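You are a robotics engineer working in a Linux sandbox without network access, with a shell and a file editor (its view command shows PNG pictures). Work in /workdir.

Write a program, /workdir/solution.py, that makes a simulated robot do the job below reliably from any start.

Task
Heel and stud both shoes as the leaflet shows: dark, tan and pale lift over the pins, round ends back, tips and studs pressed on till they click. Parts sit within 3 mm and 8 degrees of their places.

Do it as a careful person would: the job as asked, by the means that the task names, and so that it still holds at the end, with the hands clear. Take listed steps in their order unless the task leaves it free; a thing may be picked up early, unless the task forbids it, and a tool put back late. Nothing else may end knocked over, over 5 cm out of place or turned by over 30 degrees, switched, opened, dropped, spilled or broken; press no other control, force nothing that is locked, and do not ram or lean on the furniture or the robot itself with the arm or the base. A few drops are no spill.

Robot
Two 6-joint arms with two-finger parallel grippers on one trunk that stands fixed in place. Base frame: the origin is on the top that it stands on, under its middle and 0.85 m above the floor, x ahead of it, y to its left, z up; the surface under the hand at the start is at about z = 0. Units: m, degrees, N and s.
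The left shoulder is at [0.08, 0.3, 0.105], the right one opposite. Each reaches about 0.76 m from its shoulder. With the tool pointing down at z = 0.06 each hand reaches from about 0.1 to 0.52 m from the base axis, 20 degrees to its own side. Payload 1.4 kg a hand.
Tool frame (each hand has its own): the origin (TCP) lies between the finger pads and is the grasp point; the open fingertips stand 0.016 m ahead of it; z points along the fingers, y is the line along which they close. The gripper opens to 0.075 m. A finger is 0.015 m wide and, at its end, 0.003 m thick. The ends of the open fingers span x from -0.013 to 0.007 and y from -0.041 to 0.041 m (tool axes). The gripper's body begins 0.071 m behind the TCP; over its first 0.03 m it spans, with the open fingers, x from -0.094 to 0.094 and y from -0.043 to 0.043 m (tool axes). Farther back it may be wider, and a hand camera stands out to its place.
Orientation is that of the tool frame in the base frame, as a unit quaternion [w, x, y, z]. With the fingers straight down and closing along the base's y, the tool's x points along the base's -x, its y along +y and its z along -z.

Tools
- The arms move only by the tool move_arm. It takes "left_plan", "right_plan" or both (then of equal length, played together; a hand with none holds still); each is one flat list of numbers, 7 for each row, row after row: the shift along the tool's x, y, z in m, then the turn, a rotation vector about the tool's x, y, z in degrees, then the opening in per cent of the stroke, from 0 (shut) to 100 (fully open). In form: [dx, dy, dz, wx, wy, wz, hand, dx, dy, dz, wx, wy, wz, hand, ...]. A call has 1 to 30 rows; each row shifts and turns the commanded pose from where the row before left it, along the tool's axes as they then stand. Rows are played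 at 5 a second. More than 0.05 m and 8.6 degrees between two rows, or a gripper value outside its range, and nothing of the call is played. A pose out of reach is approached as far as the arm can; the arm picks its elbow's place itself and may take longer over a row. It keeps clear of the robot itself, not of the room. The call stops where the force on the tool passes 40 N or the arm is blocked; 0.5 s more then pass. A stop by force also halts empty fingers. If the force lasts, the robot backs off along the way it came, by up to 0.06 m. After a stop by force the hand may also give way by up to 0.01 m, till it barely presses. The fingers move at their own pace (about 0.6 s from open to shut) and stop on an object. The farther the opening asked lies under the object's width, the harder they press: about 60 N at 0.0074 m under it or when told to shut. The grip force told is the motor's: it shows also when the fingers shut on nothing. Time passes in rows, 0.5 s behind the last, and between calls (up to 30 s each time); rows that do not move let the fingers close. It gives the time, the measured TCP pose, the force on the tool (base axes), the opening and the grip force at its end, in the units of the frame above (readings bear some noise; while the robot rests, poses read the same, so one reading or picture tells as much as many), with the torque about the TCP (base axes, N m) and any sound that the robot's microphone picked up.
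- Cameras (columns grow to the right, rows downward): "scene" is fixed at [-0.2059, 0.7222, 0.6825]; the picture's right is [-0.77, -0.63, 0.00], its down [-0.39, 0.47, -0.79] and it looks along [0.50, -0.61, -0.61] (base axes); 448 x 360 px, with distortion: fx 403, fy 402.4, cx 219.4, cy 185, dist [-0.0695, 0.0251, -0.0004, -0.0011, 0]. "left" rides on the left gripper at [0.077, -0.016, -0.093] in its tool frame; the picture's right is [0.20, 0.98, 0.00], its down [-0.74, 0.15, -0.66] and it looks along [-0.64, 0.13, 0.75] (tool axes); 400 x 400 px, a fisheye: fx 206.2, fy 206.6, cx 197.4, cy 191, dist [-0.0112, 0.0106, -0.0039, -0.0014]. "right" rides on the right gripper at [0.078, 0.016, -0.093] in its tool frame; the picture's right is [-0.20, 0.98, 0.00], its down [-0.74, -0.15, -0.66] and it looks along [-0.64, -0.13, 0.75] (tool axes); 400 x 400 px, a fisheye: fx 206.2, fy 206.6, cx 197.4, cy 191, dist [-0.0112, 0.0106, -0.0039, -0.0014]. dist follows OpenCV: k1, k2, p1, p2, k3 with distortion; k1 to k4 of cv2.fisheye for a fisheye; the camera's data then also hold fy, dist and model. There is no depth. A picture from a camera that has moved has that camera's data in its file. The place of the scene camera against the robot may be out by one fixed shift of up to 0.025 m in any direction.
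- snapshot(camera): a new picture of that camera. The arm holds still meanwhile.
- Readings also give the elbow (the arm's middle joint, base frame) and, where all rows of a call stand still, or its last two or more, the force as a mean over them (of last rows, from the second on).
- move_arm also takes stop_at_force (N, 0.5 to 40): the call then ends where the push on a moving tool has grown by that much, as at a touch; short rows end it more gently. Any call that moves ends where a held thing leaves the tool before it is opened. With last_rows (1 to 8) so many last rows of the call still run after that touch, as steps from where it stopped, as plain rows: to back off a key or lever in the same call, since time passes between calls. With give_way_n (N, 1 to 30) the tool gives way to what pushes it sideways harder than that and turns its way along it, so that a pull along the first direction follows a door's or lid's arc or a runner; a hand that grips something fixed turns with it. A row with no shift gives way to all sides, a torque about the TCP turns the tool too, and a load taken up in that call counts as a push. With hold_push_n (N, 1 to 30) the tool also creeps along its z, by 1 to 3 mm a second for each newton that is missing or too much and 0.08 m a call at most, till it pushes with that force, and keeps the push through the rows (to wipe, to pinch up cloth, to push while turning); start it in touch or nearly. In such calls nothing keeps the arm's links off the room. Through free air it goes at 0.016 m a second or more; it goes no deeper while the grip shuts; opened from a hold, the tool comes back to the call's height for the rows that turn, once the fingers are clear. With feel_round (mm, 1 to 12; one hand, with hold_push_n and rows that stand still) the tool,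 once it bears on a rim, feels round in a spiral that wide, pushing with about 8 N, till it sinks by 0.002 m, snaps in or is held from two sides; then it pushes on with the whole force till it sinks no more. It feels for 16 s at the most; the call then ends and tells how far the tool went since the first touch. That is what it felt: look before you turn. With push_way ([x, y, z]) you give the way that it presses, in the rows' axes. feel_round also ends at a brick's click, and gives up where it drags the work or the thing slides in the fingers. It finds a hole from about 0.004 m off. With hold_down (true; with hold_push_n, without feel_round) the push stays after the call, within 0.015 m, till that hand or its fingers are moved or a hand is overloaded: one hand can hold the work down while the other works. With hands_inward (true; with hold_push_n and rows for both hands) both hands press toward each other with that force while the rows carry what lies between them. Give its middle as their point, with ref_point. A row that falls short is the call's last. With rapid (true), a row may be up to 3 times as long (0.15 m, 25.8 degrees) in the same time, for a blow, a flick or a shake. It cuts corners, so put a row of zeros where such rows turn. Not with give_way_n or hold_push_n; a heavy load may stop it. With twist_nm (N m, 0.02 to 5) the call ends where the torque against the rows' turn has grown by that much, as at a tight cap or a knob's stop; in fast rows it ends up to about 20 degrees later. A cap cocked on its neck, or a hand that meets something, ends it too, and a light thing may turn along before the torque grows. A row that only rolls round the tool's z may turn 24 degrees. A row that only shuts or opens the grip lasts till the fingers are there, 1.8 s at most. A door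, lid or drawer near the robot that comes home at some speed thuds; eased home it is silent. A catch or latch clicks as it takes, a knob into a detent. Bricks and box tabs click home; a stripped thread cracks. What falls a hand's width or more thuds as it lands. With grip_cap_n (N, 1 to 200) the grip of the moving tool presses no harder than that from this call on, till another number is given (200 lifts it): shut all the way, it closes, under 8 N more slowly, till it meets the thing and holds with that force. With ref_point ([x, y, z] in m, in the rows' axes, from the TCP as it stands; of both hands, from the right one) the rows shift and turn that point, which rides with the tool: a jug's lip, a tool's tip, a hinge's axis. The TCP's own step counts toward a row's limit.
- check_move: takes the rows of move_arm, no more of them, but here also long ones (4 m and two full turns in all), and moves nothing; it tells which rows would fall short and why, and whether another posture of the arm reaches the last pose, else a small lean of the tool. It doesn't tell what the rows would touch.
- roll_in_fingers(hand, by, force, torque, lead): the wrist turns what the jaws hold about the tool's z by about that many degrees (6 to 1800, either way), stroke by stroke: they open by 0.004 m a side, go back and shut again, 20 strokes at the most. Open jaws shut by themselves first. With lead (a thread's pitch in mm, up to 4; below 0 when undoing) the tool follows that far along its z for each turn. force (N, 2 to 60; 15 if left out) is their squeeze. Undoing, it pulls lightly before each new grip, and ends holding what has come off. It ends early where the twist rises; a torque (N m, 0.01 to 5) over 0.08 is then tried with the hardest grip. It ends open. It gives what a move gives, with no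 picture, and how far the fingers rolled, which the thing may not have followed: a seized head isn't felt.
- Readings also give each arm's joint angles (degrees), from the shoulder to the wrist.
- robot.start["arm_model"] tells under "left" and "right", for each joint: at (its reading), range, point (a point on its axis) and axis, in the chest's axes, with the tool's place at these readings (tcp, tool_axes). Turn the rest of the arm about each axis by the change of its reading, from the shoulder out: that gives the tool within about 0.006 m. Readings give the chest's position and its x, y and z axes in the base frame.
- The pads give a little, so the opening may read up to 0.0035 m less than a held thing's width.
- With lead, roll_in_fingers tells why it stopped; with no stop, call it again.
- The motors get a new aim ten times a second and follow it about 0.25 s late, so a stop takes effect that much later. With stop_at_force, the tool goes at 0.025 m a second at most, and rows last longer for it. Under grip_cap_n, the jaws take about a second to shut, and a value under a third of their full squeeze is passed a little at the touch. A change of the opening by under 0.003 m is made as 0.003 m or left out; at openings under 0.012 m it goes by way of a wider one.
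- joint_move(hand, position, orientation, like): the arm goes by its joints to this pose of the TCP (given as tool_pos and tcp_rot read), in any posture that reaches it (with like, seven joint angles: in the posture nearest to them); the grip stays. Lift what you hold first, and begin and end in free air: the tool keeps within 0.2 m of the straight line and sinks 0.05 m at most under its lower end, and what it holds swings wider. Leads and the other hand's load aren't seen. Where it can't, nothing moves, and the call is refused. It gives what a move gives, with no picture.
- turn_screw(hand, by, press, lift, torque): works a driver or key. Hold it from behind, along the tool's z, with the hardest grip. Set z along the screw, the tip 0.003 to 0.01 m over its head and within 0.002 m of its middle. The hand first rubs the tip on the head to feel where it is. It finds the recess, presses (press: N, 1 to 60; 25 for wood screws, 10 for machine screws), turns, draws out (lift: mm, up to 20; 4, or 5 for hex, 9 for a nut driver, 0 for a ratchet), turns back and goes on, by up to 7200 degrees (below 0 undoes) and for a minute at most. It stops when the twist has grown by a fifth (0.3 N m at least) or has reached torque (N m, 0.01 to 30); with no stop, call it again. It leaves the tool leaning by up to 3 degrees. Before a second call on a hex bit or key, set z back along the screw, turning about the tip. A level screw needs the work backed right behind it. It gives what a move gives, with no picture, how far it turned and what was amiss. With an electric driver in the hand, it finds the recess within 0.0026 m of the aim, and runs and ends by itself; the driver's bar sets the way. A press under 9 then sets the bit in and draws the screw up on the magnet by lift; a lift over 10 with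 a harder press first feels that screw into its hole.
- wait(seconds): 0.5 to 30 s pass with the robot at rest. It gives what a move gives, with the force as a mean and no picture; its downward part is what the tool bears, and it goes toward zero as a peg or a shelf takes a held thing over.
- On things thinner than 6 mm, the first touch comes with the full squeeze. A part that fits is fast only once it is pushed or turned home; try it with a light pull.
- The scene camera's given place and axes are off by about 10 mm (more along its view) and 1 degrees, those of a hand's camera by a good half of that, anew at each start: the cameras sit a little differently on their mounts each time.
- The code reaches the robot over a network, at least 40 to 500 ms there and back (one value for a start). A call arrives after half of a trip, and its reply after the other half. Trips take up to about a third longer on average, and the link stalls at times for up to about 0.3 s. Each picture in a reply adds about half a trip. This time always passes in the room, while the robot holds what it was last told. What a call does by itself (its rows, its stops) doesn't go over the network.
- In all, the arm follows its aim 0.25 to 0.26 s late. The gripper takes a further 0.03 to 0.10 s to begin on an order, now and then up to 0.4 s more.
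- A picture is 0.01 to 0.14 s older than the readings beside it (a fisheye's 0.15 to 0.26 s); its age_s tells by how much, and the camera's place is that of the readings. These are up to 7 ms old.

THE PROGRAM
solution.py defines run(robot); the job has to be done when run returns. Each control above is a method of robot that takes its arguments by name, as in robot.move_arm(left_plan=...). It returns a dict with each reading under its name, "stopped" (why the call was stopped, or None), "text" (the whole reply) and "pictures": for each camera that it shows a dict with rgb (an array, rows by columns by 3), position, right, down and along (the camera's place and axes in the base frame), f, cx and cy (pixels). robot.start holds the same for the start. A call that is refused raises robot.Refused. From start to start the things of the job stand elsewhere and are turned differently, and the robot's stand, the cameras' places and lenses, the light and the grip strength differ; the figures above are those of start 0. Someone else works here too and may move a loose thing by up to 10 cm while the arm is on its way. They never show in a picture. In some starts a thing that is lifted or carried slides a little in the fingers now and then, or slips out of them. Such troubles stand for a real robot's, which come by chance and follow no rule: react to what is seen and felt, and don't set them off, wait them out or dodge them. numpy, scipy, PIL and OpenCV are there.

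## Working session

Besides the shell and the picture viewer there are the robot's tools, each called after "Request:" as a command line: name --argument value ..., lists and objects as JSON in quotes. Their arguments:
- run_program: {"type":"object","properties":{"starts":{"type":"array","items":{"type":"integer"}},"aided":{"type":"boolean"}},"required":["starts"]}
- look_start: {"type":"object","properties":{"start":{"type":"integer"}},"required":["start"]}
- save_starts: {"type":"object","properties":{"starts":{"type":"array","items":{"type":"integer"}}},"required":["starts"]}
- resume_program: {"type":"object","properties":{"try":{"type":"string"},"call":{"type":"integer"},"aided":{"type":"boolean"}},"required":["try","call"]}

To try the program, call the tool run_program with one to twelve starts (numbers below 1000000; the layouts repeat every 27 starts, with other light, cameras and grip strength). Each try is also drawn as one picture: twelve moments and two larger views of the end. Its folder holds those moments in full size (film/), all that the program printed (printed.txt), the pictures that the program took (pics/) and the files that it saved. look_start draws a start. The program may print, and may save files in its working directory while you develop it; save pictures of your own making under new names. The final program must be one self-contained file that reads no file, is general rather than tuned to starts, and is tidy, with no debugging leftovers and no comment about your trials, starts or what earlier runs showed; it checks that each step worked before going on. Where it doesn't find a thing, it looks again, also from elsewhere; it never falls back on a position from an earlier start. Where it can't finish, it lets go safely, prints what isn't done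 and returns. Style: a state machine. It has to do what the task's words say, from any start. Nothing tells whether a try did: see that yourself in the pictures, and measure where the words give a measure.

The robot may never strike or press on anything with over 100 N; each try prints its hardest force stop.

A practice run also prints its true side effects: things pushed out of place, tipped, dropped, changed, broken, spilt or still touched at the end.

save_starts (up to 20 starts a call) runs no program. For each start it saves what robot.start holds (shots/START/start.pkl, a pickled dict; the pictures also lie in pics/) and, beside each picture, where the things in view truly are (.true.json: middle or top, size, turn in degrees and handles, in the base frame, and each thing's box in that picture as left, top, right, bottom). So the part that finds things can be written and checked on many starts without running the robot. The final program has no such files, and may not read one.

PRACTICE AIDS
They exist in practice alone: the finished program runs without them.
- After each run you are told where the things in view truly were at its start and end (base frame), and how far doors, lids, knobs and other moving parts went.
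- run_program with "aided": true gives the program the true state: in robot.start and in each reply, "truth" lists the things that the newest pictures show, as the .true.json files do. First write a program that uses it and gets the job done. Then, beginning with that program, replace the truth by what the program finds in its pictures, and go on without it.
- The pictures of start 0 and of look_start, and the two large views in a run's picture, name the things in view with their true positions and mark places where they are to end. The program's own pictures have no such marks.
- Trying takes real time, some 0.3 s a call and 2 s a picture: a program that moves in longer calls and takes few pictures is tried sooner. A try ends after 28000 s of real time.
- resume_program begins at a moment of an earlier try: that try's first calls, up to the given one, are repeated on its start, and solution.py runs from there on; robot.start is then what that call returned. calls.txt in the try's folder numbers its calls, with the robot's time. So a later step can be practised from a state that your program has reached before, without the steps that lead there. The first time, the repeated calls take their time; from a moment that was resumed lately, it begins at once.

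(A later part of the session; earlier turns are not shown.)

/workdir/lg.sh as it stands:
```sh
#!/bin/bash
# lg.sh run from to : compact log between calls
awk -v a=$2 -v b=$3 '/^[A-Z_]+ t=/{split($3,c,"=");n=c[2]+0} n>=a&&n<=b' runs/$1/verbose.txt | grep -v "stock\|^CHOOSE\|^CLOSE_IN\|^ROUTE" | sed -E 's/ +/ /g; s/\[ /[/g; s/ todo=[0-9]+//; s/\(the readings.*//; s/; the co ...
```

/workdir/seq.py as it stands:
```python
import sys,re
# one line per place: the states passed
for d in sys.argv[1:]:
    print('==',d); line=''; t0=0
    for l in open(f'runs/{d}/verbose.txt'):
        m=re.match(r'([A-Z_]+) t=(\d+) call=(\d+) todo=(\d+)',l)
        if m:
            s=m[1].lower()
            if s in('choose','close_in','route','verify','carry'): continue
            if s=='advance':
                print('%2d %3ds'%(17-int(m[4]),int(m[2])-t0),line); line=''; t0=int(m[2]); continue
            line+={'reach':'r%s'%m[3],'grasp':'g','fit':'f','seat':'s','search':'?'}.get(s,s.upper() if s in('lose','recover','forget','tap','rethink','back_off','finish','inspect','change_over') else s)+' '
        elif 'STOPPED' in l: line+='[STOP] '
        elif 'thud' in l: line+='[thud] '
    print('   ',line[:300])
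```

Request:
run_program --starts '[6,8,10,54,55,56,57,59,63,67,69,70]' --aided true

```text
start 6: the program ran to its end; ended at 1208 s after 884 calls; force stops 0; side effects: none; picture: runs/030_start6/film.png
truly, at the start (base frame, m): shoe jack middle [0.279, 0.045, 0.07], turned -92.0 degrees; dark heel lift middle [0.239, 0.28, 0.013], turned -144.0 degrees; tan heel lift middle [0.36, 0.363, 0.013], turned -90.0 degrees; pale heel lift middle [0.445, 0.363, 0.013], turned -90.0 degrees; dark heel lift middle [0.359, 0.268, 0.013], turned -90.0 degrees; tan heel lift middle [0.444, 0.268, 0.013], turned -90.0 degrees; pale heel lift middle [0.235, 0.471, 0.013], turned 140.0 degrees; rubber heel tip middle [0.317, 0.458, 0.013], turned -90.0 degrees; sole stud middle [0.211, -0.235, 0.009], turned -91.0 degrees; sole stud middle [0.27, -0.247, 0.02], turned -90.0 degrees; sole stud middle [0.301, -0.278, 0.016], turned 89.0 degrees; sole stud middle [0.408, -0.373, 0.008], turned 126.0 degrees; rubber heel tip middle [0.415, 0.453, 0.013], turned 4.0 degrees; sole stud middle [0.315, -0.41, 0.008], turned 153.0 degrees; sole stud middle [0.396, -0.322, 0.008], turned 62.0 degrees; sole stud middle [0.357, -0.405, 0.008], turned 21.0 degrees
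truly, at the end (base frame, m): shoe jack middle [0.279, 0.045, 0.07], turned -92.0 degrees; dark heel lift middle [0.186, -0.051, 0.11], turned -92.0 degrees; tan heel lift middle [0.188, -0.052, 0.12], turned -92.0 degrees; pale heel lift middle [0.196, 0.148, 0.13], turned -92.0 degrees; dark heel lift middle [0.194, 0.148, 0.11], turned -92.0 degrees; tan heel lift middle [0.195, 0.148, 0.12], turned -92.0 degrees; pale heel lift middle [0.189, -0.052, 0.13], turned -93.0 degrees; rubber heel tip middle [0.197, 0.148, 0.14], turned -92.0 degrees; sole stud middle [0.211, -0.235, 0.009], turned -91.0 degrees; sole stud middle [0.27, -0.247, 0.02], turned -90.0 degrees; sole stud middle [0.301, -0.278, 0.016], turned 89.0 degrees; sole stud middle [0.408, -0.373, 0.008], turned 126.0 degrees; rubber heel tip middle [0.251, 0.133, 0.125], turned -68.0 degrees; sole stud middle [0.315, -0.41, 0.008], turned 153.0 degrees; sole stud middle [0.396, -0.322, 0.008], turned 62.0 degrees; sole stud middle [0.357, -0.405, 0.008], turned 21.0 degrees
Not done: tip on the right shoe, stud on the left shoe, stud on the left shoe, stud on the left shoe, stud on the left shoe, stud on the right shoe, stud on the right shoe, stud on the right shoe, stud on the right shoe
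real 2052 robot 1208 cpu 131 {'search': 53, 'grasp': 13, 'turn': 5, 'fit': 34, 'change_over': 2}

start 8: the program ran to its end; ended at 1045 s after 802 calls; force stops 0; side effects: none; picture: runs/030_start8/film.png
truly, at the start (base frame, m): shoe jack middle [0.235, 0.058, 0.07], turned -90.0 degrees; dark heel lift middle [0.197, 0.349, 0.013], turned 73.0 degrees; tan heel lift middle [0.31, 0.363, 0.013], turned -90.0 degrees; pale heel lift middle [0.395, 0.363, 0.013], turned -90.0 degrees; dark heel lift middle [0.309, 0.268, 0.013], turned -90.0 degrees; tan heel lift middle [0.394, 0.268, 0.013], turned -90.0 degrees; pale heel lift middle [0.228, 0.268, 0.013], turned -90.0 degrees; rubber heel tip middle [0.197, 0.476, 0.013], turned 145.0 degrees; sole stud middle [0.257, -0.214, 0.016], turned 52.0 degrees; sole stud middle [0.253, -0.298, 0.017], turned -92.0 degrees; sole stud middle [0.318, -0.391, 0.008], turned -121.0 degrees; rubber heel tip middle [0.357, 0.458, 0.013], turned -90.0 degrees; sole stud middle [0.373, -0.398, 0.008], turned -19.0 degrees; sole stud middle [0.343, -0.193, 0.008], turned -113.0 degrees; label printer print button middle [0.54, -0.305, 0.07], slid to -0.0 (shut 0.0, open 0.002); shoe leaflet middle [0.55, 0.258, 0.133], turned -90.0 degrees
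truly, at the end (base frame, m): shoe jack middle [0.235, 0.058, 0.07], turned -90.0 degrees; dark heel lift middle [0.146, 0.158, 0.11], turned -89.0 degrees; tan heel lift middle [0.147, -0.042, 0.12], turned -90.0 degrees; pale heel lift middle [0.149, -0.042, 0.13], turned -89.0 degrees; dark heel lift middle [0.146, -0.042, 0.11], turned -90.0 degrees; tan heel lift middle [0.147, 0.158, 0.12], turned -88.0 degrees; pale heel lift middle [0.148, 0.158, 0.13], turned -88.0 degrees; rubber heel tip middle [0.149, -0.042, 0.14], turned -91.0 degrees; sole stud middle [0.259, 0.137, 0.137], turned 52.0 degrees; sole stud middle [0.301, 0.14, 0.137], turned -2.0 degrees; sole stud middle [0.259, -0.063, 0.137], turned 80.0 degrees; sole stud middle [0.301, 0.176, 0.137], turned -40.0 degrees; rubber heel tip middle [0.149, 0.158, 0.14], turned -88.0 degrees; sole stud middle [0.301, -0.024, 0.137], turned 108.0 degrees; sole stud middle [0.301, -0.06, 0.137], turned 82.0 degrees; sole stud middle [0.259, 0.179, 0.137], turned -63.0 degrees
truly, parts that move: label printer print button slides from 0 (shut) to 2 (open) mm: -0 at the start, -0 to -0 on the way, -0 at the end; label printer power switch turns from -7 (shut) to 7 (open) degrees: -7 at the start, -7 to -7 on the way, -7 at the end; eyelet press ram slides from 0 (shut) to 22 (open) mm: -0 at the start, -0 to -0 on the way, -0 at the end
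Both shoes are heeled and studded.
real 1698 robot 1045 cpu 103 {'back_off': 1, 'forget': 1, 'grasp': 23, 'turn': 7, 'fit': 19, 'tap': 4, 'recover': 1, 'change_over': 1}

start 10: the program ran to its end; ended at 2160 s after 1224 calls; force stops 0; side effects: none; picture: runs/030_start10/film.png
truly, at the start (base frame, m): shoe jack middle [0.232, 0.044, 0.07], turned -89.0 degrees; dark heel lift middle [0.195, 0.372, 0.013], turned -58.0 degrees; tan heel lift middle [0.31, 0.363, 0.013], turned -90.0 degrees; pale heel lift middle [0.395, 0.363, 0.013], turned -90.0 degrees; dark heel lift middle [0.309, 0.268, 0.013], turned -90.0 degrees; tan heel lift middle [0.389, 0.29, 0.013], turned -176.0 degrees; pale heel lift middle [0.228, 0.268, 0.013], turned -90.0 degrees; rubber heel tip middle [0.193, 0.472, 0.013], turned 173.0 degrees; sole stud middle [0.172, -0.169, 0.008], turned -126.0 degrees; sole stud middle [0.265, -0.278, 0.016], turned -50.0 degrees; sole stud middle [0.328, -0.25, 0.016], turned 28.0 degrees; rubber heel tip middle [0.37, 0.473, 0.013], turned 55.0 degrees; sole stud middle [0.379, -0.387, 0.008], turned 31.0 degrees; sole stud middle [0.295, -0.138, 0.008], turned -95.0 degrees; sole stud middle [0.364, -0.175, 0.008], turned 102.0 degrees; sole stud middle [0.315, -0.409, 0.01], turned 180.0 degrees
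truly, at the end (base frame, m): shoe jack middle [0.231, 0.044, 0.07], turned -89.0 degrees; dark heel lift middle [0.145, -0.058, 0.11], turned -88.0 degrees; tan heel lift middle [0.141, 0.142, 0.12], turned -89.0 degrees; pale heel lift middle [0.147, -0.058, 0.13], turned -89.0 degrees; dark heel lift middle [0.141, 0.142, 0.11], turned -89.0 degrees; tan heel lift middle [0.146, -0.058, 0.12], turned -88.0 degrees; pale heel lift middle [0.143, 0.142, 0.13], turned -88.0 degrees; rubber heel tip middle [0.148, -0.058, 0.14], turned -88.0 degrees; sole stud middle [0.299, -0.037, 0.137], turned -176.0 degrees; sole stud middle [0.254, 0.123, 0.137], turned -79.0 degrees; sole stud middle [0.296, 0.127, 0.137], turned 17.0 degrees; sole stud middle [0.253, 0.165, 0.137], turned 78.0 degrees; rubber heel tip middle [0.144, 0.142, 0.14], turned -88.0 degrees; sole stud middle [0.257, -0.035, 0.137], turned -44.0 degrees; sole stud middle [0.295, 0.164, 0.137], turned 137.0 degrees; heel board middle [0.31, 0.363, 0.004], turned -90.0 degrees
truly, parts that move: label printer print button slides from 0 (shut) to 2 (open) mm: -0 at the start, -0 to -0 on the way, -0 at the end; label printer power switch turns from -7 (shut) to 7 (open) degrees: -7 at the start, -7 to -7 on the way, -7 at the end; eyelet press ram slides from 0 (shut) to 22 (open) mm: -0 at the start, -0 to -0 on the way, -0 at the end
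Both shoes are heeled and studded.
real 3460 robot 2160 cpu 235 {'search': 2, 'rethink': 6, 'back_off': 8, 'forget': 1, 'grasp': 32, 'turn': 14, 'fit': 33, 'tap': 5, 'change_over': 1}

start 54: the program ran to its end; ended at 972 s after 782 calls; force stops 0; side effects: none; picture: runs/030_start54/film.png
truly, at the start (base frame, m): shoe jack middle [0.235, 0.058, 0.07], turned -90.0 degrees; dark heel lift middle [0.171, 0.415, 0.01], turned -176.0 degrees; tan heel lift middle [0.268, 0.351, 0.013], turned -106.0 degrees; pale heel lift middle [0.395, 0.363, 0.013], turned -90.0 degrees; dark heel lift middle [0.309, 0.268, 0.013], turned -90.0 degrees; tan heel lift middle [0.394, 0.268, 0.013], turned -90.0 degrees; pale heel lift middle [0.228, 0.268, 0.013], turned -90.0 degrees; rubber heel tip middle [0.274, 0.442, 0.013], turned 44.0 degrees; sole stud middle [0.249, -0.22, 0.016], turned -133.0 degrees; sole stud middle [0.148, -0.218, 0.008], turned 173.0 degrees; sole stud middle [0.188, -0.174, 0.016], turned 101.0 degrees; sole stud middle [0.371, -0.157, 0.008], turned -109.0 degrees; rubber heel tip middle [0.357, 0.458, 0.013], turned -90.0 degrees; sole stud middle [0.364, -0.321, 0.008], turned 48.0 degrees; sole stud middle [0.367, -0.244, 0.008], turned -81.0 degrees; sole stud middle [0.245, -0.403, 0.008], turned -95.0 degrees
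truly, at the end (base frame, m): shoe jack middle [0.235, 0.058, 0.07], turned -90.0 degrees; dark heel lift middle [0.146, -0.042, 0.11], turned -89.0 degrees; tan heel lift middle [0.147, -0.042, 0.12], turned -89.0 degrees; pale heel lift middle [0.148, 0.158, 0.13], turned -89.0 degrees; dark heel lift middle [0.146, 0.158, 0.11], turned -89.0 degrees; tan heel lift middle [0.148, 0.158, 0.12], turned -90.0 degrees; pale heel lift middle [0.148, -0.042, 0.13], turned -90.0 degrees; rubber heel tip middle [0.149, 0.158, 0.14], turned -90.0 degrees; sole stud middle [0.301, 0.14, 0.137], turned -77.0 degrees; sole stud middle [0.301, -0.06, 0.137], turned 56.0 degrees; sole stud middle [0.301, -0.024, 0.137], turned 144.0 degrees; sole stud middle [0.259, 0.137, 0.137], turned -63.0 degrees; rubber heel tip middle [0.149, -0.042, 0.14], turned -89.0 degrees; sole stud middle [0.259, -0.063, 0.137], turned -10.0 degrees; sole stud middle [0.259, -0.021, 0.137], turned -32.0 degrees; sole stud middle [0.259, 0.179, 0.137], turned 26.0 degrees
truly, parts that move: label printer print button slides from 0 (shut) to 2 (open) mm: -0 at the start, -0 to -0 on the way, -0 at the end; eyelet press ram slides from 0 (shut) to 22 (open) mm: -0 at the start, -0 to -0 on the way, -0 at the end
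Both shoes are heeled and studded.
real 1631 robot 972 cpu 118 {'search': 2, 'back_off': 1, 'grasp': 25, 'turn': 10, 'fit': 17, 'tap': 4, 'recover': 1, 'change_over': 1}

start 55: the program ran to its end; ended at 878 s after 681 calls; force stops 0; side effects: none; picture: runs/030_start55/film.png
truly, at the start (base frame, m): shoe jack middle [0.234, 0.044, 0.07], turned -90.0 degrees; dark heel lift middle [0.22, 0.346, 0.013], turned 138.0 degrees; tan heel lift middle [0.311, 0.363, 0.013], turned -90.0 degrees; pale heel lift middle [0.408, 0.395, 0.013], turned 95.0 degrees; dark heel lift middle [0.309, 0.268, 0.013], turned -90.0 degrees; tan heel lift middle [0.394, 0.268, 0.013], turned -90.0 degrees; pale heel lift middle [0.228, 0.268, 0.013], turned -90.0 degrees; rubber heel tip middle [0.229, 0.462, 0.013], turned 77.0 degrees; sole stud middle [0.185, -0.285, 0.016], turned 68.0 degrees; sole stud middle [0.267, -0.299, 0.015], turned 11.0 degrees; sole stud middle [0.137, -0.188, 0.008], turned 147.0 degrees; rubber heel tip middle [0.312, 0.449, 0.013], turned 29.0 degrees; sole stud middle [0.318, -0.335, 0.016], turned 38.0 degrees; sole stud middle [0.253, -0.356, 0.016], turned 127.0 degrees; sole stud middle [0.385, -0.36, 0.008], turned -87.0 degrees; sole stud middle [0.322, -0.394, 0.008], turned -167.0 degrees
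truly, at the end (base frame, m): shoe jack middle [0.234, 0.044, 0.07], turned -90.0 degrees; dark heel lift middle [0.145, -0.055, 0.11], turned -91.0 degrees; tan heel lift middle [0.147, -0.056, 0.12], turned -90.0 degrees; pale heel lift middle [0.147, -0.056, 0.13], turned -90.0 degrees; rubber heel tip middle [0.148, -0.056, 0.14], turned -90.0 degrees; sole stud middle [0.3, -0.075, 0.137], turned -144.0 degrees; sole stud middle [0.258, -0.035, 0.137], turned -117.0 degrees; sole stud middle [0.259, 0.165, 0.137], turned 110.0 degrees; sole stud middle [0.259, 0.123, 0.137], turned -139.0 degrees; sole stud middle [0.301, 0.126, 0.137], turned -21.0 degrees; sole stud middle [0.301, 0.161, 0.137], turned -87.0 degrees; heel board middle [0.31, 0.363, 0.004], turned -90.0 degrees; stud board middle [0.255, -0.272, 0.009], turned -90.0 degrees; eyelet press ram middle [0.32, -0.48, 0.109], slid to -0.0 (shut 0.0, open 0.022); eyelet press lever middle [0.295, -0.48, 0.299], turned to -0.0 degrees (shut 0.0, open 50.0); shoe leaflet middle [0.55, 0.258, 0.133], turned -90.0 degrees
truly, parts that move: eyelet press ram slides from 0 (shut) to 22 (open) mm: -0 at the start, -0 to -0 on the way, -0 at the end; eyelet press lever turns from 0 (shut) to 50 (open) degrees: -0 at the start, -0 to -0 on the way, -0 at the end
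Both shoes are heeled and studded.
real 1388 robot 878 cpu 93 {'rethink': 1, 'grasp': 22, 'turn': 6, 'fit': 18, 'tap': 1, 'change_over': 1}

start 56: the program ran to its end; ended at 1028 s after 817 calls; force stops 0; side effects: none; picture: runs/030_start56/film.png
truly, at the start (base frame, m): shoe jack middle [0.278, 0.057, 0.07], turned -87.0 degrees; dark heel lift middle [0.174, 0.373, 0.005], turned -152.0 degrees; tan heel lift middle [0.361, 0.363, 0.013], turned -90.0 degrees; pale heel lift middle [0.446, 0.363, 0.013], turned -90.0 degrees; dark heel lift middle [0.36, 0.268, 0.013], turned -90.0 degrees; tan heel lift middle [0.445, 0.268, 0.013], turned -90.0 degrees; pale heel lift middle [0.278, 0.268, 0.013], turned -90.0 degrees; rubber heel tip middle [0.317, 0.458, 0.013], turned -90.0 degrees; sole stud middle [0.201, -0.213, 0.008], turned -152.0 degrees; sole stud middle [0.303, -0.252, 0.017], turned -89.0 degrees; sole stud middle [0.303, -0.208, 0.017], turned 94.0 degrees; sole stud middle [0.42, -0.327, 0.008], turned 107.0 degrees; rubber heel tip middle [0.407, 0.458, 0.013], turned -90.0 degrees; sole stud middle [0.407, -0.356, 0.008], turned -153.0 degrees; sole stud middle [0.317, -0.41, 0.01], turned -7.0 degrees; sole stud middle [0.381, -0.404, 0.008], turned -106.0 degrees
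truly, at the end (base frame, m): shoe jack middle [0.278, 0.057, 0.07], turned -87.0 degrees; dark heel lift middle [0.194, -0.047, 0.11], turned -88.0 degrees; tan heel lift middle [0.195, -0.048, 0.12], turned -88.0 degrees; pale heel lift middle [0.196, -0.048, 0.13], turned -87.0 degrees; dark heel lift middle [0.185, 0.152, 0.11], turned -87.0 degrees; tan heel lift middle [0.186, 0.152, 0.12], turned -87.0 degrees; pale heel lift middle [0.187, 0.152, 0.13], turned -87.0 degrees; rubber heel tip middle [0.197, -0.047, 0.14], turned -87.0 degrees; sole stud middle [0.306, -0.021, 0.137], turned 131.0 degrees; sole stud middle [0.298, 0.137, 0.137], turned -55.0 degrees; sole stud middle [0.348, -0.022, 0.137], turned 162.0 degrees; sole stud middle [0.339, 0.177, 0.137], turned 162.0 degrees; rubber heel tip middle [0.188, 0.152, 0.14], turned -87.0 degrees; sole stud middle [0.349, -0.058, 0.137], turned 105.0 degrees; sole stud middle [0.308, -0.063, 0.137], turned -1.0 degrees; sole stud middle [0.296, 0.178, 0.137], turned 50.0 degrees
truly, parts that move: eyelet press ram slides from 0 (shut) to 22 (open) mm: -0 at the start, -0 to -0 on the way, -0 at the end; work table third drawer slides from 0 (shut) to 296 (open) mm: 0 at the start, 0 to 0 on the way, 0 at the end; label printer print button slides from 0 (shut) to 2 (open) mm: -0 at the start, -0 to -0 on the way, -0 at the end; label printer power switch turns from -7 (shut) to 7 (open) degrees: -7 at the start, -7 to -7 on the way, -7 at the end
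Both shoes are heeled and studded.
real 1664 robot 1028 cpu 120 {'rethink': 1, 'grasp': 28, 'turn': 12, 'fit': 17, 'tap': 4, 'change_over': 1}

start 57: the program ran to its end; ended at 1339 s after 1008 calls; force stops 0; side effects: none; picture: runs/030_start57/film.png
truly, at the start (base frame, m): shoe jack middle [0.235, 0.058, 0.07], turned -90.0 degrees; dark heel lift middle [0.15, 0.358, 0.009], turned -165.0 degrees; tan heel lift middle [0.308, 0.369, 0.013], turned -92.0 degrees; pale heel lift middle [0.389, 0.383, 0.013], turned -64.0 degrees; dark heel lift middle [0.303, 0.274, 0.013], turned -92.0 degrees; tan heel lift middle [0.388, 0.271, 0.013], turned -92.0 degrees; pale heel lift middle [0.227, 0.258, 0.013], turned 103.0 degrees; rubber heel tip middle [0.165, 0.468, 0.009], turned -51.0 degrees; sole stud middle [0.221, -0.153, 0.008], turned -109.0 degrees; sole stud middle [0.157, -0.198, 0.008], turned 151.0 degrees; sole stud middle [0.26, -0.191, 0.016], turned -154.0 degrees; sole stud middle [0.22, -0.133, 0.008], turned 87.0 degrees; rubber heel tip middle [0.307, 0.466, 0.013], turned 60.0 degrees; sole stud middle [0.372, -0.153, 0.008], turned -114.0 degrees; sole stud middle [0.342, -0.328, 0.008], turned -68.0 degrees; sole stud middle [0.25, -0.353, 0.016], turned 111.0 degrees
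truly, at the end (base frame, m): shoe jack middle [0.235, 0.058, 0.07], turned -90.0 degrees; dark heel lift middle [0.146, -0.042, 0.11], turned -90.0 degrees; tan heel lift middle [0.147, -0.042, 0.12], turned -90.0 degrees; pale heel lift middle [0.149, 0.158, 0.13], turned -90.0 degrees; dark heel lift middle [0.146, 0.158, 0.11], turned -89.0 degrees; tan heel lift middle [0.147, 0.158, 0.12], turned -89.0 degrees; pale heel lift middle [0.148, -0.042, 0.13], turned -90.0 degrees; rubber heel tip middle [0.149, -0.042, 0.14], turned -89.0 degrees; sole stud middle [0.259, -0.063, 0.137], turned 166.0 degrees; sole stud middle [0.301, -0.06, 0.137], turned -9.0 degrees; sole stud middle [0.301, 0.176, 0.137], turned -125.0 degrees; sole stud middle [0.259, 0.137, 0.137], turned 85.0 degrees; rubber heel tip middle [0.149, 0.158, 0.14], turned -89.0 degrees; sole stud middle [0.259, 0.179, 0.137], turned -82.0 degrees; sole stud middle [0.301, 0.14, 0.137], turned -5.0 degrees; sole stud middle [0.259, -0.021, 0.137], turned -168.0 degrees
Both shoes are heeled and studded.
real 2347 robot 1339 cpu 139 {'rethink': 1, 'back_off': 2, 'grasp': 24, 'turn': 8, 'fit': 27, 'tap': 5, 'change_over': 1}

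start 59: the program ran to its end; ended at 1109 s after 801 calls; force stops 0; side effects: none; picture: runs/030_start59/film.png
truly, at the start (base frame, m): shoe jack middle [0.235, 0.058, 0.07], turned -90.0 degrees; dark heel lift middle [0.128, 0.428, 0.005], turned -142.0 degrees; tan heel lift middle [0.269, 0.388, 0.013], turned -16.0 degrees; pale heel lift middle [0.409, 0.362, 0.013], turned 1.0 degrees; dark heel lift middle [0.31, 0.268, 0.013], turned -90.0 degrees; tan heel lift middle [0.395, 0.268, 0.013], turned -90.0 degrees; pale heel lift middle [0.228, 0.268, 0.013], turned -90.0 degrees; rubber heel tip middle [0.267, 0.458, 0.013], turned -90.0 degrees; sole stud middle [0.264, -0.225, 0.016], turned 127.0 degrees; sole stud middle [0.185, -0.284, 0.016], turned -84.0 degrees; sole stud middle [0.299, -0.136, 0.008], turned 158.0 degrees; rubber heel tip middle [0.357, 0.458, 0.013], turned -90.0 degrees; sole stud middle [0.381, -0.251, 0.008], turned -112.0 degrees; sole stud middle [0.322, -0.324, 0.017], turned 86.0 degrees; sole stud middle [0.352, -0.173, 0.008], turned -89.0 degrees; shoe leaflet middle [0.55, 0.258, 0.133], turned -90.0 degrees
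truly, at the end (base frame, m): shoe jack middle [0.235, 0.058, 0.07], turned -90.0 degrees; dark heel lift middle [0.146, -0.042, 0.11], turned -89.0 degrees; tan heel lift middle [0.147, 0.158, 0.12], turned -90.0 degrees; pale heel lift middle [0.148, 0.158, 0.13], turned -90.0 degrees; dark heel lift middle [0.147, 0.157, 0.11], turned -90.0 degrees; tan heel lift middle [0.148, -0.043, 0.12], turned -90.0 degrees; pale heel lift middle [0.148, -0.042, 0.13], turned -90.0 degrees; rubber heel tip middle [0.149, -0.042, 0.14], turned -90.0 degrees; sole stud middle [0.301, -0.024, 0.137], turned -39.0 degrees; sole stud middle [0.301, 0.14, 0.137], turned 122.0 degrees; sole stud middle [0.259, -0.063, 0.137], turned -164.0 degrees; sole stud middle [0.301, -0.06, 0.137], turned 41.0 degrees; rubber heel tip middle [0.149, 0.158, 0.14], turned -90.0 degrees; sole stud middle [0.301, 0.176, 0.137], turned -56.0 degrees; sole stud middle [0.259, 0.137, 0.137], turned 0.0 degrees; sole stud middle [0.259, -0.021, 0.137], turned -155.0 degrees
truly, parts that move: label printer print button slides from 0 (shut) to 2 (open) mm: -0 at the start, -0 to -0 on the way, -0 at the end; parcel scale tare button slides from 0 (shut) to 2 (open) mm: -0 at the start, -0 to -0 on the way, -0 at the end; label printer power switch turns from -7 (shut) to 7 (open) degrees: -7 at the start, -7 to -7 on the way, -7 at the end; eyelet press ram slides from 0 (shut) to 22 (open) mm: -0 at the start, -0 to -0 on the way, -0 at the end
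Both shoes are heeled and studded.
real 1755 robot 1109 cpu 113 {'search': 2, 'rethink': 2, 'grasp': 25, 'turn': 9, 'fit': 20, 'tap': 3, 'recover': 2, 'change_over': 1}

start 63: the program ran to its end; ended at 973 s after 747 calls; force stops 0; side effects: none; picture: runs/030_start63/film.png
truly, at the start (base frame, m): shoe jack middle [0.228, 0.058, 0.07], turned -90.0 degrees; dark heel lift middle [0.181, 0.397, 0.012], turned -141.0 degrees; tan heel lift middle [0.306, 0.353, 0.013], turned -136.0 degrees; pale heel lift middle [0.396, 0.363, 0.013], turned -90.0 degrees; dark heel lift middle [0.31, 0.268, 0.013], turned -90.0 degrees; tan heel lift middle [0.394, 0.268, 0.013], turned -90.0 degrees; pale heel lift middle [0.228, 0.268, 0.013], turned -90.0 degrees; rubber heel tip middle [0.267, 0.458, 0.013], turned -90.0 degrees; sole stud middle [0.164, -0.172, 0.008], turned -97.0 degrees; sole stud middle [0.164, -0.212, 0.008], turned -162.0 degrees; rubber heel tip middle [0.367, 0.443, 0.013], turned 44.0 degrees; sole stud middle [0.344, -0.212, 0.009], turned 87.0 degrees; sole stud middle [0.317, -0.15, 0.008], turned -52.0 degrees; sole stud middle [0.357, -0.38, 0.008], turned -71.0 degrees; sole stud middle [0.359, -0.169, 0.008], turned 126.0 degrees; label printer print button middle [0.54, -0.305, 0.07], slid to -0.0 (shut 0.0, open 0.002)
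truly, at the end (base frame, m): shoe jack middle [0.228, 0.058, 0.07], turned -90.0 degrees; dark heel lift middle [0.138, -0.041, 0.11], turned -90.0 degrees; tan heel lift middle [0.139, -0.042, 0.12], turned -90.0 degrees; pale heel lift middle [0.14, -0.041, 0.13], turned -90.0 degrees; dark heel lift middle [0.14, 0.158, 0.11], turned -90.0 degrees; tan heel lift middle [0.141, 0.158, 0.12], turned -90.0 degrees; pale heel lift middle [0.142, 0.158, 0.13], turned -90.0 degrees; rubber heel tip middle [0.141, -0.042, 0.14], turned -90.0 degrees; sole stud middle [0.252, 0.136, 0.137], turned -35.0 degrees; sole stud middle [0.293, -0.025, 0.137], turned -121.0 degrees; sole stud middle [0.251, -0.064, 0.137], turned -155.0 degrees; sole stud middle [0.251, -0.022, 0.137], turned 27.0 degrees; rubber heel tip middle [0.143, 0.158, 0.14], turned -91.0 degrees; sole stud middle [0.293, -0.061, 0.137], turned 2.0 degrees; sole stud middle [0.295, 0.175, 0.137], turned -17.0 degrees; sole stud middle [0.294, 0.139, 0.137], turned 9.0 degrees
truly, parts that move: label printer print button slides from 0 (shut) to 2 (open) mm: -0 at the start, -0 to -0 on the way, -0 at the end; label printer power switch turns from -7 (shut) to 7 (open) degrees: -7 at the start, -7 to -7 on the way, -7 at the end; eyelet press ram slides from 0 (shut) to 22 (open) mm: -0 at the start, -0 to -0 on the way, -0 at the end
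Both shoes are heeled and studded.
real 1599 robot 973 cpu 115 {'back_off': 1, 'forget': 1, 'grasp': 26, 'turn': 10, 'fit': 16, 'tap': 3, 'change_over': 1}

start 67: the program ran to its end; ended at 1049 s after 830 calls; force stops 0; side effects: none; picture: runs/030_start67/film.png
truly, at the start (base frame, m): shoe jack middle [0.235, 0.058, 0.07], turned -90.0 degrees; dark heel lift middle [0.19, 0.356, 0.013], turned -139.0 degrees; tan heel lift middle [0.311, 0.363, 0.013], turned -90.0 degrees; pale heel lift middle [0.395, 0.363, 0.013], turned -90.0 degrees; dark heel lift middle [0.309, 0.268, 0.013], turned -90.0 degrees; tan heel lift middle [0.394, 0.268, 0.013], turned -90.0 degrees; pale heel lift middle [0.228, 0.268, 0.013], turned -90.0 degrees; rubber heel tip middle [0.276, 0.471, 0.013], turned -58.0 degrees; sole stud middle [0.171, -0.171, 0.008], turned 81.0 degrees; sole stud middle [0.164, -0.206, 0.008], turned 25.0 degrees; sole stud middle [0.252, -0.246, 0.017], turned 94.0 degrees; sole stud middle [0.367, -0.311, 0.008], turned 171.0 degrees; rubber heel tip middle [0.357, 0.458, 0.013], turned -90.0 degrees; sole stud middle [0.361, -0.249, 0.008], turned 150.0 degrees; sole stud middle [0.303, -0.142, 0.008], turned 124.0 degrees; sole stud middle [0.231, -0.401, 0.008], turned -24.0 degrees
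truly, at the end (base frame, m): shoe jack middle [0.235, 0.058, 0.07], turned -90.0 degrees; dark heel lift middle [0.147, -0.042, 0.11], turned -90.0 degrees; tan heel lift middle [0.148, -0.042, 0.12], turned -90.0 degrees; pale heel lift middle [0.148, 0.158, 0.13], turned -90.0 degrees; dark heel lift middle [0.146, 0.157, 0.11], turned -90.0 degrees; tan heel lift middle [0.147, 0.158, 0.12], turned -88.0 degrees; pale heel lift middle [0.149, -0.042, 0.13], turned -89.0 degrees; rubber heel tip middle [0.149, 0.158, 0.14], turned -90.0 degrees; sole stud middle [0.259, 0.179, 0.137], turned 60.0 degrees; sole stud middle [0.259, -0.021, 0.137], turned -10.0 degrees; sole stud middle [0.259, 0.137, 0.137], turned 147.0 degrees; sole stud middle [0.259, -0.063, 0.137], turned 135.0 degrees; rubber heel tip middle [0.149, -0.042, 0.14], turned -90.0 degrees; sole stud middle [0.301, -0.06, 0.137], turned -179.0 degrees; sole stud middle [0.301, 0.14, 0.137], turned 167.0 degrees; sole stud middle [0.301, 0.176, 0.137], turned 82.0 degrees
Both shoes are heeled and studded.
real 1689 robot 1049 cpu 137 {'rethink': 4, 'grasp': 29, 'turn': 13, 'fit': 16, 'tap': 3, 'change_over': 1}

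start 69: the program ran to its end; ended at 1016 s after 727 calls; force stops 0; side effects: none; picture: runs/030_start69/film.png
truly, at the start (base frame, m): shoe jack middle [0.234, 0.058, 0.07], turned -91.0 degrees; dark heel lift middle [0.212, 0.31, 0.013], turned 73.0 degrees; tan heel lift middle [0.31, 0.363, 0.013], turned -90.0 degrees; pale heel lift middle [0.395, 0.389, 0.013], turned -160.0 degrees; dark heel lift middle [0.309, 0.268, 0.013], turned -90.0 degrees; tan heel lift middle [0.394, 0.268, 0.013], turned -90.0 degrees; pale heel lift middle [0.168, 0.466, 0.01], turned -135.0 degrees; rubber heel tip middle [0.257, 0.472, 0.013], turned 30.0 degrees; sole stud middle [0.257, -0.217, 0.016], turned -154.0 degrees; sole stud middle [0.22, -0.297, 0.02], turned -90.0 degrees; sole stud middle [0.326, -0.334, 0.016], turned 132.0 degrees; rubber heel tip middle [0.357, 0.458, 0.013], turned -90.0 degrees; sole stud middle [0.349, -0.259, 0.009], turned 90.0 degrees; sole stud middle [0.326, -0.225, 0.016], turned -163.0 degrees; label printer print button middle [0.54, -0.305, 0.07], slid to -0.0 (shut 0.0, open 0.002); shoe leaflet middle [0.55, 0.258, 0.133], turned -90.0 degrees
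truly, at the end (base frame, m): shoe jack middle [0.234, 0.058, 0.07], turned -91.0 degrees; dark heel lift middle [0.143, -0.04, 0.11], turned -91.0 degrees; tan heel lift middle [0.144, -0.04, 0.12], turned -90.0 degrees; pale heel lift middle [0.149, 0.16, 0.13], turned -91.0 degrees; dark heel lift middle [0.147, 0.159, 0.11], turned -92.0 degrees; tan heel lift middle [0.149, 0.159, 0.12], turned -91.0 degrees; pale heel lift middle [0.145, -0.04, 0.13], turned -91.0 degrees; rubber heel tip middle [0.146, -0.04, 0.14], turned -90.0 degrees; sole stud middle [0.301, 0.139, 0.137], turned -98.0 degrees; sole stud middle [0.298, -0.025, 0.137], turned 39.0 degrees; sole stud middle [0.26, 0.179, 0.137], turned -153.0 degrees; rubber heel tip middle [0.15, 0.16, 0.14], turned -92.0 degrees; sole stud middle [0.255, -0.063, 0.137], turned 117.0 degrees; sole stud middle [0.297, -0.061, 0.137], turned 20.0 degrees; heel board middle [0.31, 0.363, 0.004], turned -90.0 degrees; eyelet press ram middle [0.32, -0.48, 0.109], slid to -0.0 (shut 0.0, open 0.022)
truly, parts that move: label printer print button slides from 0 (shut) to 2 (open) mm: -0 at the start, -0 to -0 on the way, -0 at the end; label printer power switch turns from -7 (shut) to 7 (open) degrees: -7 at the start, -7 to -7 on the way, -7 at the end; eyelet press ram slides from 0 (shut) to 22 (open) mm: -0 at the start, -0 to -0 on the way, -0 at the end; parcel scale tare button slides from 0 (shut) to 2 (open) mm: -0 at the start, -0 to -0 on the way, -0 at the end; work table third drawer slides from 0 (shut) to 296 (open) mm: 0 at the start, 0 to 0 on the way, 0 at the end
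Both shoes are heeled and studded.
real 1637 robot 1016 cpu 102 {'search': 2, 'grasp': 25, 'turn': 9, 'fit': 17, 'tap': 3, 'change_over': 1}

start 70: the program ran to its end; ended at 1127 s after 880 calls; force stops 0; side effects: none; picture: runs/030_start70/film.png
truly, at the start (base frame, m): shoe jack middle [0.235, 0.058, 0.07], turned -90.0 degrees; dark heel lift middle [0.177, 0.457, 0.012], turned 58.0 degrees; tan heel lift middle [0.311, 0.363, 0.013], turned -90.0 degrees; pale heel lift middle [0.396, 0.363, 0.013], turned -90.0 degrees; dark heel lift middle [0.31, 0.268, 0.013], turned -90.0 degrees; tan heel lift middle [0.394, 0.268, 0.013], turned -90.0 degrees; pale heel lift middle [0.228, 0.268, 0.013], turned -90.0 degrees; rubber heel tip middle [0.267, 0.458, 0.013], turned -90.0 degrees; sole stud middle [0.163, -0.225, 0.008], turned 88.0 degrees; sole stud middle [0.167, -0.18, 0.008], turned -147.0 degrees; sole stud middle [0.181, -0.301, 0.008], turned -111.0 degrees; sole stud middle [0.348, -0.376, 0.008], turned -166.0 degrees; rubber heel tip middle [0.357, 0.458, 0.013], turned -90.0 degrees; sole stud middle [0.145, -0.246, 0.008], turned 21.0 degrees; sole stud middle [0.266, -0.147, 0.008], turned 33.0 degrees; sole stud middle [0.336, -0.168, 0.008], turned 5.0 degrees
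truly, at the end (base frame, m): shoe jack middle [0.235, 0.058, 0.07], turned -90.0 degrees; dark heel lift middle [0.146, -0.042, 0.11], turned -90.0 degrees; tan heel lift middle [0.147, -0.042, 0.12], turned -90.0 degrees; dark heel lift middle [0.146, 0.158, 0.11], turned -89.0 degrees; pale heel lift middle [0.148, -0.042, 0.13], turned -90.0 degrees; rubber heel tip middle [0.149, -0.042, 0.14], turned -90.0 degrees; sole stud middle [0.301, -0.06, 0.137], turned 163.0 degrees; sole stud middle [0.259, -0.063, 0.137], turned -26.0 degrees; sole stud middle [0.301, -0.024, 0.137], turned -19.0 degrees; sole stud middle [0.259, 0.179, 0.137], turned -80.0 degrees; rubber heel tip middle [0.149, 0.158, 0.14], turned -90.0 degrees; sole stud middle [0.259, -0.021, 0.137], turned -81.0 degrees; sole stud middle [0.301, 0.176, 0.137], turned 107.0 degrees; heel board middle [0.31, 0.363, 0.004], turned -90.0 degrees; stud board middle [0.267, -0.279, 0.009], turned -93.0 degrees; eyelet press ram middle [0.32, -0.48, 0.109], slid to -0.0 (shut 0.0, open 0.022)
truly, parts that move: eyelet press ram slides from 0 (shut) to 22 (open) mm: -0 at the start, -0 to -0 on the way, -0 at the end; parcel scale tare button slides from 0 (shut) to 2 (open) mm: -0 at the start, -0 to -0 on the way, -0 at the end; label printer print button slides from 0 (shut) to 2 (open) mm: -0 at the start, -0 to -0 on the way, -0 at the end; label printer power switch turns from -7 (shut) to 7 (open) degrees: -7 at the start, -7 to -7 on the way, -7 at the end
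Both shoes are heeled and studded.
real 1796 robot 1127 cpu 137 {'search': 2, 'rethink': 1, 'forget': 1, 'grasp': 30, 'turn': 14, 'fit': 18, 'tap': 2, 'change_over': 1}
```

```bash
cd /workdir; python3 seq.py 030_start6 030_start10 030_start57 | cut -c1-420
```

```text
== 030_start6
 1  53s calibrate survey r16 g f s 
 2  62s r39 g turn r58 g f s 
 3  29s r87 g f s 
 4  30s r110 g f s 
 5  30s r133 g f s 
 6  46s ? ? r162 g f s 
 7 620s r186 g f s INSPECT survey r243 g turn r262 g f f calibrate f f f f turn r381 g f f calibrate f f f f f turn r496 g f f calibrate f f f f f turn r605 g f f calibrate f f f f f s 
    ? ? ? ? ? ? ? ? ? ? ? ? ? ? ? ? ? CHANGE_OVER calibrate survey ? ? ? ? ? ? ? ? ? ? ? ? ? ? ? ? ? CHANGE_OVER calibrate survey ? ? ? ? ? ? ? ? ? ? ? ? ? ? ? ? ? FINISH 
== 030_start10
 1  86s calibrate survey r22 g f s 
 2  79s r49 g turn r68 g f s 
 3  43s r97 g f s 
 4  80s r124 g turn r145 g f s 
 5  38s r172 g f s 
 6  41s r195 g f s 
 7  70s r222 g f f s 
 8 110s r264 g turn r284 g f f s 
 9  94s CHANGE_OVER calibrate survey r347 g f s [STOP] 
10 217s r375 g f s TAP INSPECT survey r438 g turn r457 g f s TAP 
11  71s r494 g BACK_OFF r505 g f s 
12  63s r532 g f s 
13 126s r569 FORGET r574 g turn r595 g f s TAP 
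14 158s r637 BACK_OFF r645 g turn r670 g turn r689 g f s TAP 
15 319s r729 BACK_OFF r736 RETHINK r740 RETHINK r744 BACK_OFF r752 BACK_OFF r758 g turn r785 g turn r808 g turn r827 g f f calibrate f f s TAP 
16 559s r910 RETHINK r915 BACK_OFF ? r921 BACK_OFF ? r931 RETHINK r936 BACK_OFF r945 RETHINK r961 RETHINK r965 g f f calibrate f f f f f turn r1072 g turn r1097 g turn r1123 g f f calibrate f f turn r1194 g f s 
    FINISH 
== 030_start57
 1  68s calibrate survey r19 g f s 
 2  77s r50 g turn r80 g f s 
 3  40s r110 g f s 
 4  34s r145 g f s 
 5  33s r170 g f s 
 6  60s r195 g turn r217 g f s 
 7  43s r240 g f s 
 8  38s r269 g f s 
 9 182s CHANGE_OVER calibrate survey r321 g f f calibrate f f f s 
10  63s r437 g f s TAP 
11  67s r488 g f s TAP 
12  63s r542 g f s TAP 
13  54s r599 g f s TAP 
14  43s r640 g f s 
15 205s r670 g turn r695 g turn r717 RETHINK r721 BACK_OFF r736 BACK_OFF r751 g turn r770 g f s TAP 
16 265s r816 g turn r842 g turn r867 g f f calibrate f f f f f turn r971 g f s 
    FINISH 
```

```bash
cd /workdir && ./lg.sh 030_start6 186 330 150 | grep -vE "^ (plan|stock|ways|find_jack)" | head -100
```

```text
ADVANCE t=250 call=186
REACH t=250 call=186
 locate True 1.00/47/h0/s0.0 #190 [407.6 451. 9.2] off [2. 2. 54.7] | err [-2.2 -1.9 -3.9] tilt 1/0 dyaw -0
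 locate True 1.00/47/h0/s0.5 #192 [407.6 451. 9.1] off [-1.3 -1.8 16.1] | err [-2.2 -1.8 -4. ] tilt 1/0 dyaw -0
 locate True 1.00/47/h0/s1.2 #194 [407.5 451.2 9.2] off [-1.4 -1.2 -1.9] | err [-2.4 -1.7 -3.8] tilt 1/0 dyaw -0
GRASP t=261 call=194
 measure True 0.90/28/h0/s2.4 0.94/29/h0/s1.3 #197 open 49.0 [-1.3 -1.7 13.9] slant 18
CARRY t=265 call=197
 measure True 0.90/27/h0/s1.3 0.94/29/h0/s0.9 #200 open 48.6 [-1.5 -1.5 14.3] slant 17
 jack True 0.85/63/h4/s0.4 #200 held at [-2.1 0.4 18.7] | err [0.8 -0.8 -0.4] tilt 1/3 dyaw 1
FIT t=270 call=200
 measure True 0.94/29/h0/s0.8 0.94/29/h0/s0.6 #202 open 48.6 [-1.6 -1.5 14.7] slant 18
 jack True 0.86/61/h4/s0.6 #202 held at [-1.6 -0.5 7.3] | err [1.2 -0.7 -0.7] tilt 0/3 dyaw -0
 measure True 0.94/29/h0/s0.6 0.97/30/h0/s0.5 #204 open 48.6 [-1.7 -1.4 15. ] slant 18
 jack True 0.85/62/h4/s2.2 #204 held at [-1.3 -0.4 6.6] | err [1.5 -1.7 -0.4] tilt 0/3 dyaw 1
 measure True 0.97/30/h0/s0.7 0.90/28/h0/s0.6 #206 open 48.6 [-2. -1.3 15.1] slant 17
 jack True 0.82/59/h4/s1.2 #206 held at [1.2 -0.4 8.5] | err [1. -1.7 -1.5] tilt 0/3 dyaw 1
 measure True 0.97/30/h0/s0.6 0.97/30/h0/s0.4 #208 open 48.6 [-2.3 -1.4 15.1] slant 18
 jack True 0.83/60/h4/s2.3 #208 held at [-1.8 1.2 7.4] | err [1. -2. -0.7] tilt 1/3 dyaw 0
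 wobble (3.5, 2) [-1.3 -0.8 -0.1]
 measure True 0.65/20/h0/s0.4 0.91/29/h0/s2.1 #211 open 48.6 [-2.9 -0.7 18.4] slant 11
 jack True 0.83/58/h4/s1.5 #211 held at [-2.5 -0.2 0.3] | err [1.3 -3.4 -3.8] tilt 7/3 dyaw -1
 thread True [0. 0.] [-2.5 -0.2 0.3] | err [1.3 -3.4 -3.8] tilt 7/3 dyaw -1
SEAT t=282 call=211
 press (27,) [-0.1 -0.2 -0.2 -0.1 -0. -0.2] [1.0, -1.2, 28.2]
VERIFY t=290 call=218
 jack True 0.86/61/h4/s0.4 #219
 in_place False 0.68/32/h0/s5.3 #219 | err [3.8 -4.3 -4. ] tilt 0/11 dyaw 0
INSPECT t=290 call=219
 jack True 0.80/70/h4/s0.8 #225
 jack True 0.89/68/h7/s1.5 #228
 jack True 0.89/66/h4/s0.6 #231
 in_place False 0.57/27/h0/s3.8 #231 | err [3.8 -4.3 -4. ] tilt 0/11 dyaw 0
SURVEY t=308 call=231
REACH t=327 call=243
 locate True 1.00/47/h0/s0.1 #247 [309. 455.5 12.6] off [0.2 -2. 53.7] | err [-3.9 -2.7 -0.4] tilt 2/0 dyaw 0
 locate True 1.00/47/h0/s0.6 #249 [309. 455.6 12.2] off [-0.4 -0.3 18.5] | err [-3.9 -2.6 -0.7] tilt 1/0 dyaw -0
 locate True 1.00/47/h0/s2.0 #251 [308.9 455.9 11.8] off [-1.1 -1.5 -1.1] | err [-4.2 -2.3 -1.2] tilt 1/0 dyaw 0
GRASP t=338 call=251
 measure True 1.00/26/h0/s2.0 1.00/28/h0/s1.4 #254 open 44.3 [4.8 0.4 12.4] slant 19
TURN t=341 call=254
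 measure True 1.00/26/h0/s0.9 1.00/27/h0/s1.0 #258 open 44.3 [4.5 0.5 12.8] slant 19
 locate True 1.00/47/h0/s0.4 #262 [328.4 398.9 12.2] off [-0.7 -1.4 28.4] | err [-3.3 -3.4 -0.8] tilt 1/0 dyaw -0
REACH t=351 call=262
 locate True 1.00/47/h0/s1.5 #266 [328.8 400.1 11.2] off [-1.3 -2.1 55.3] | err [-2.7 -2.1 -1.7] tilt 1/0 dyaw -0
 locate True 1.00/47/h0/s1.1 #268 [328.8 400.4 10.8] off [-0.8 -1.8 18.6] | err [-2.7 -1.8 -2.2] tilt 1/0 dyaw -1
 locate True 1.00/47/h0/s1.0 #270 [328.7 400.2 11. ] off [-1.7 -0.2 -1.2] | err [-2.7 -2. -2. ] tilt 1/0 dyaw -1
GRASP t=361 call=270
 measure True 0.97/29/h0/s3.9 1.00/31/h0/s1.3 #273 open 49.0 [-1.9 -1.9 13.9] slant 18
CARRY t=364 call=273
 measure True 0.58/18/h0/s0.2 0.58/18/h0/s0.2 #276 open 49.7 [-1.9 -1.9 13.9] slant 18
 jack True 0.84/62/h4/s1.5 #276 held at [-1.3 1.1 19.1] | err [0.6 -1.1 0.1] tilt 1/3 dyaw 0
FIT t=369 call=276
 measure True 0.56/18/h0/s0.8 0.84/27/h0/s1.7 #278 open 50.8 [1.3 -3.1 12.3] slant 16
 jack True 0.84/63/h4/s2.0 #278 held at [-1.8 3.8 14. ] | err [0.2 2.7 1.1] tilt 3/2 dyaw 1
 measure True 0.84/27/h0/s0.8 0.84/27/h0/s0.4 #280 open 50.8 [1.1 -3. 12. ] slant 16
 jack True 0.87/58/h4/s2.2 #280 held at [-1.9 2.7 15. ] | err [-0.9 2.6 2. ] tilt 1/5 dyaw 1
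 measure True 0.84/27/h0/s1.1 0.84/26/h0/s0.9 #282 open 50.8 [1.7 -3. 12.4] slant 16
 jack True 0.87/60/h4/s1.0 #282 held at [-1.5 3. 14.4] | err [-0.5 2.9 1.4] tilt 1/5 dyaw 1
 measure True 0.81/26/h0/s0.3 0.81/26/h0/s0.5 #284 open 50.8 [1.6 -3.1 12.3] slant 16
 jack True 0.86/61/h4/s0.4 #284 held at [-1.3 2.9 14.4] | err [-0.3 2.7 1.4] tilt 0/4 dyaw 1
 wobble (3.5, 2) [0.2 0.3 0.4]
 measure True 0.81/26/h0/s0.6 0.81/26/h0/s0.5 #287 open 50.8 [1.9 -3.2 12.2] slant 16
 jack True 0.85/64/h4/s2.0 #287 held at [-1.8 3.6 14.8] | err [0.2 3.5 0.9] tilt 3/2 dyaw 1
 thread False [0. 0.] [-1.8 3.6 14.8] | err [0.2 3.5 0.9] tilt 3/2 dyaw 1
 measure True 0.81/25/h0/s1.9 0.80/24/h0/s1.5 #290 open 50.8 [2.6 -3.2 12.4] slant 15
FIT t=384 call=290
 measure True 0.77/24/h0/s1.7 0.77/24/h0/s0.8 #292 open 50.8 [2. -3.2 12.1] slant 16
 jack True 0.88/60/h4/s2.1 #292 held at [-1.4 2.4 15.3] | err [-0.5 3.2 2.4] tilt 2/6 dyaw 1
 measure True 0.81/26/h0/s0.9 0.78/25/h0/s0.6 #294 open 50.8 [2.4 -3.3 12.3] slant 17
 jack True 0.89/63/h4/s1.1 #294 held at [-1.1 3. 14.8] | err [-0.1 2.8 1.8] tilt 1/4 dyaw 1
 measure True 0.81/26/h0/s0.5 0.78/25/h0/s0.5 #296 open 50.8 [2.5 -3.3 12.2] slant 17
 jack True 0.86/62/h4/s0.6 #296 held at [-1.3 3.1 14.9] | err [-0.3 2.9 2. ] tilt 1/4 dyaw 1
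 measure True 0.81/26/h0/s0.3 0.78/25/h0/s0.5 #298 open 50.8 [2.5 -3.3 12.2] slant 17
 jack True 0.86/62/h4/s1.1 #298 held at [-1.1 3. 14.8] | err [-0.2 3.8 1.8] tilt 1/3 dyaw 1
 wobble (3.5, 2) [-0.1 0.4 0.4]
 measure True 0.84/27/h0/s0.3 0.81/25/h0/s1.0 #301 open 50.8 [2.6 -3.3 12. ] slant 17
 jack True 0.86/65/h4/s0.6 #301 held at [-1.8 3.4 15.2] | err [-0.9 4.2 1.3] tilt 3/2 dyaw 1
 thread False [0. 0.] [-1.8 3.4 15.2] | err [-0.9 4.2 1.3] tilt 3/2 dyaw 1
 measure True 0.78/25/h0/s2.6 0.80/24/h0/s1.0 #304 open 50.8 [3.5 -3.3 12.4] slant 15
CALIBRATE t=399 call=304
 jack True 0.76/50/h4/s1.7 #310 held at [19. 22. 33.1] | err [-0.4 4.9 0. ] tilt 12/7 dyaw 1
 jack True 0.89/70/h8/s1.1 #313 held at [22.3 -84.4 60.8] | err [-3.6 -0. -0.2] tilt 19/14 dyaw 1
 measure True 0.58/19/h0/s0.8 0.90/28/h0/s1.4 #314 open 50.8 [0.6 -2.4 13.2] slant 20
CARRY t=411 call=314
 measure True 0.55/17/h0/s0.7 0.79/26/h0/s2.0 #317 open 50.8 [5.7 -3.5 10.8] slant 12
 jack True 0.86/65/h4/s0.5 #317 held at [-2.8 7.5 18.6] | err [-0.6 6.4 1.6] tilt 8/1 dyaw 0
FIT t=417 call=317
 measure True 0.24/8/h0/s0.9 0.61/19/h0/s2.0 #319 open 50.8 [3. -3.3 11.3] slant 16
 jack True 0.87/58/h4/s1.6 #319 held at [-2.3 1. 16.1] | err [-0.4 3.8 3.3] tilt 6/8 dyaw 1
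 measure True 0.73/24/h0/s3.0 0.75/24/h0/s1.6 #321 open 50.8 [3.7 -3.7 11.7] slant 17
 jack True 0.88/59/h4/s0.7 #321 held at [-1.5 2.2 16. ] | err [-0.5 4.1 2. ] tilt 1/6 dyaw 2
 measure True 0.88/29/h0/s1.2 0.84/27/h0/s0.6 #323 open 50.8 [3.7 -3.8 11.5] slant 17
 jack True 0.85/61/h4/s1.5 #323 held at [-1.6 2.6 15.6] | err [-0.7 4.4 1.6] tilt 1/4 dyaw 2
 measure True 0.82/27/h0/s0.8 0.81/25/h0/s0.8 #325 open 50.8 [3.7 -3.8 11.3] slant 17
 jack True 0.84/61/h4/s1.6 #325 held at [-1.5 2.6 15.4] | err [-0.6 4.4 2.4] tilt 0/4 dyaw 1
 wobble (3.5, 2) [-0.6 0. 0.6]
 measure True 0.81/25/h0/s0.8 0.77/24/h0/s0.6 #328 open 50.8 [3.8 -3.7 11.2] slant 17
 jack True 0.83/64/h4/s1.3 #328 held at [-1.9 3.1 15.4] | err [-0.9 4.9 2.5] tilt 3/1 dyaw 2
 thread False [0. 0.] [-1.9 3.1 15.4] | err [-0.9 4.9 2.5] tilt 3/1 dyaw 2
```

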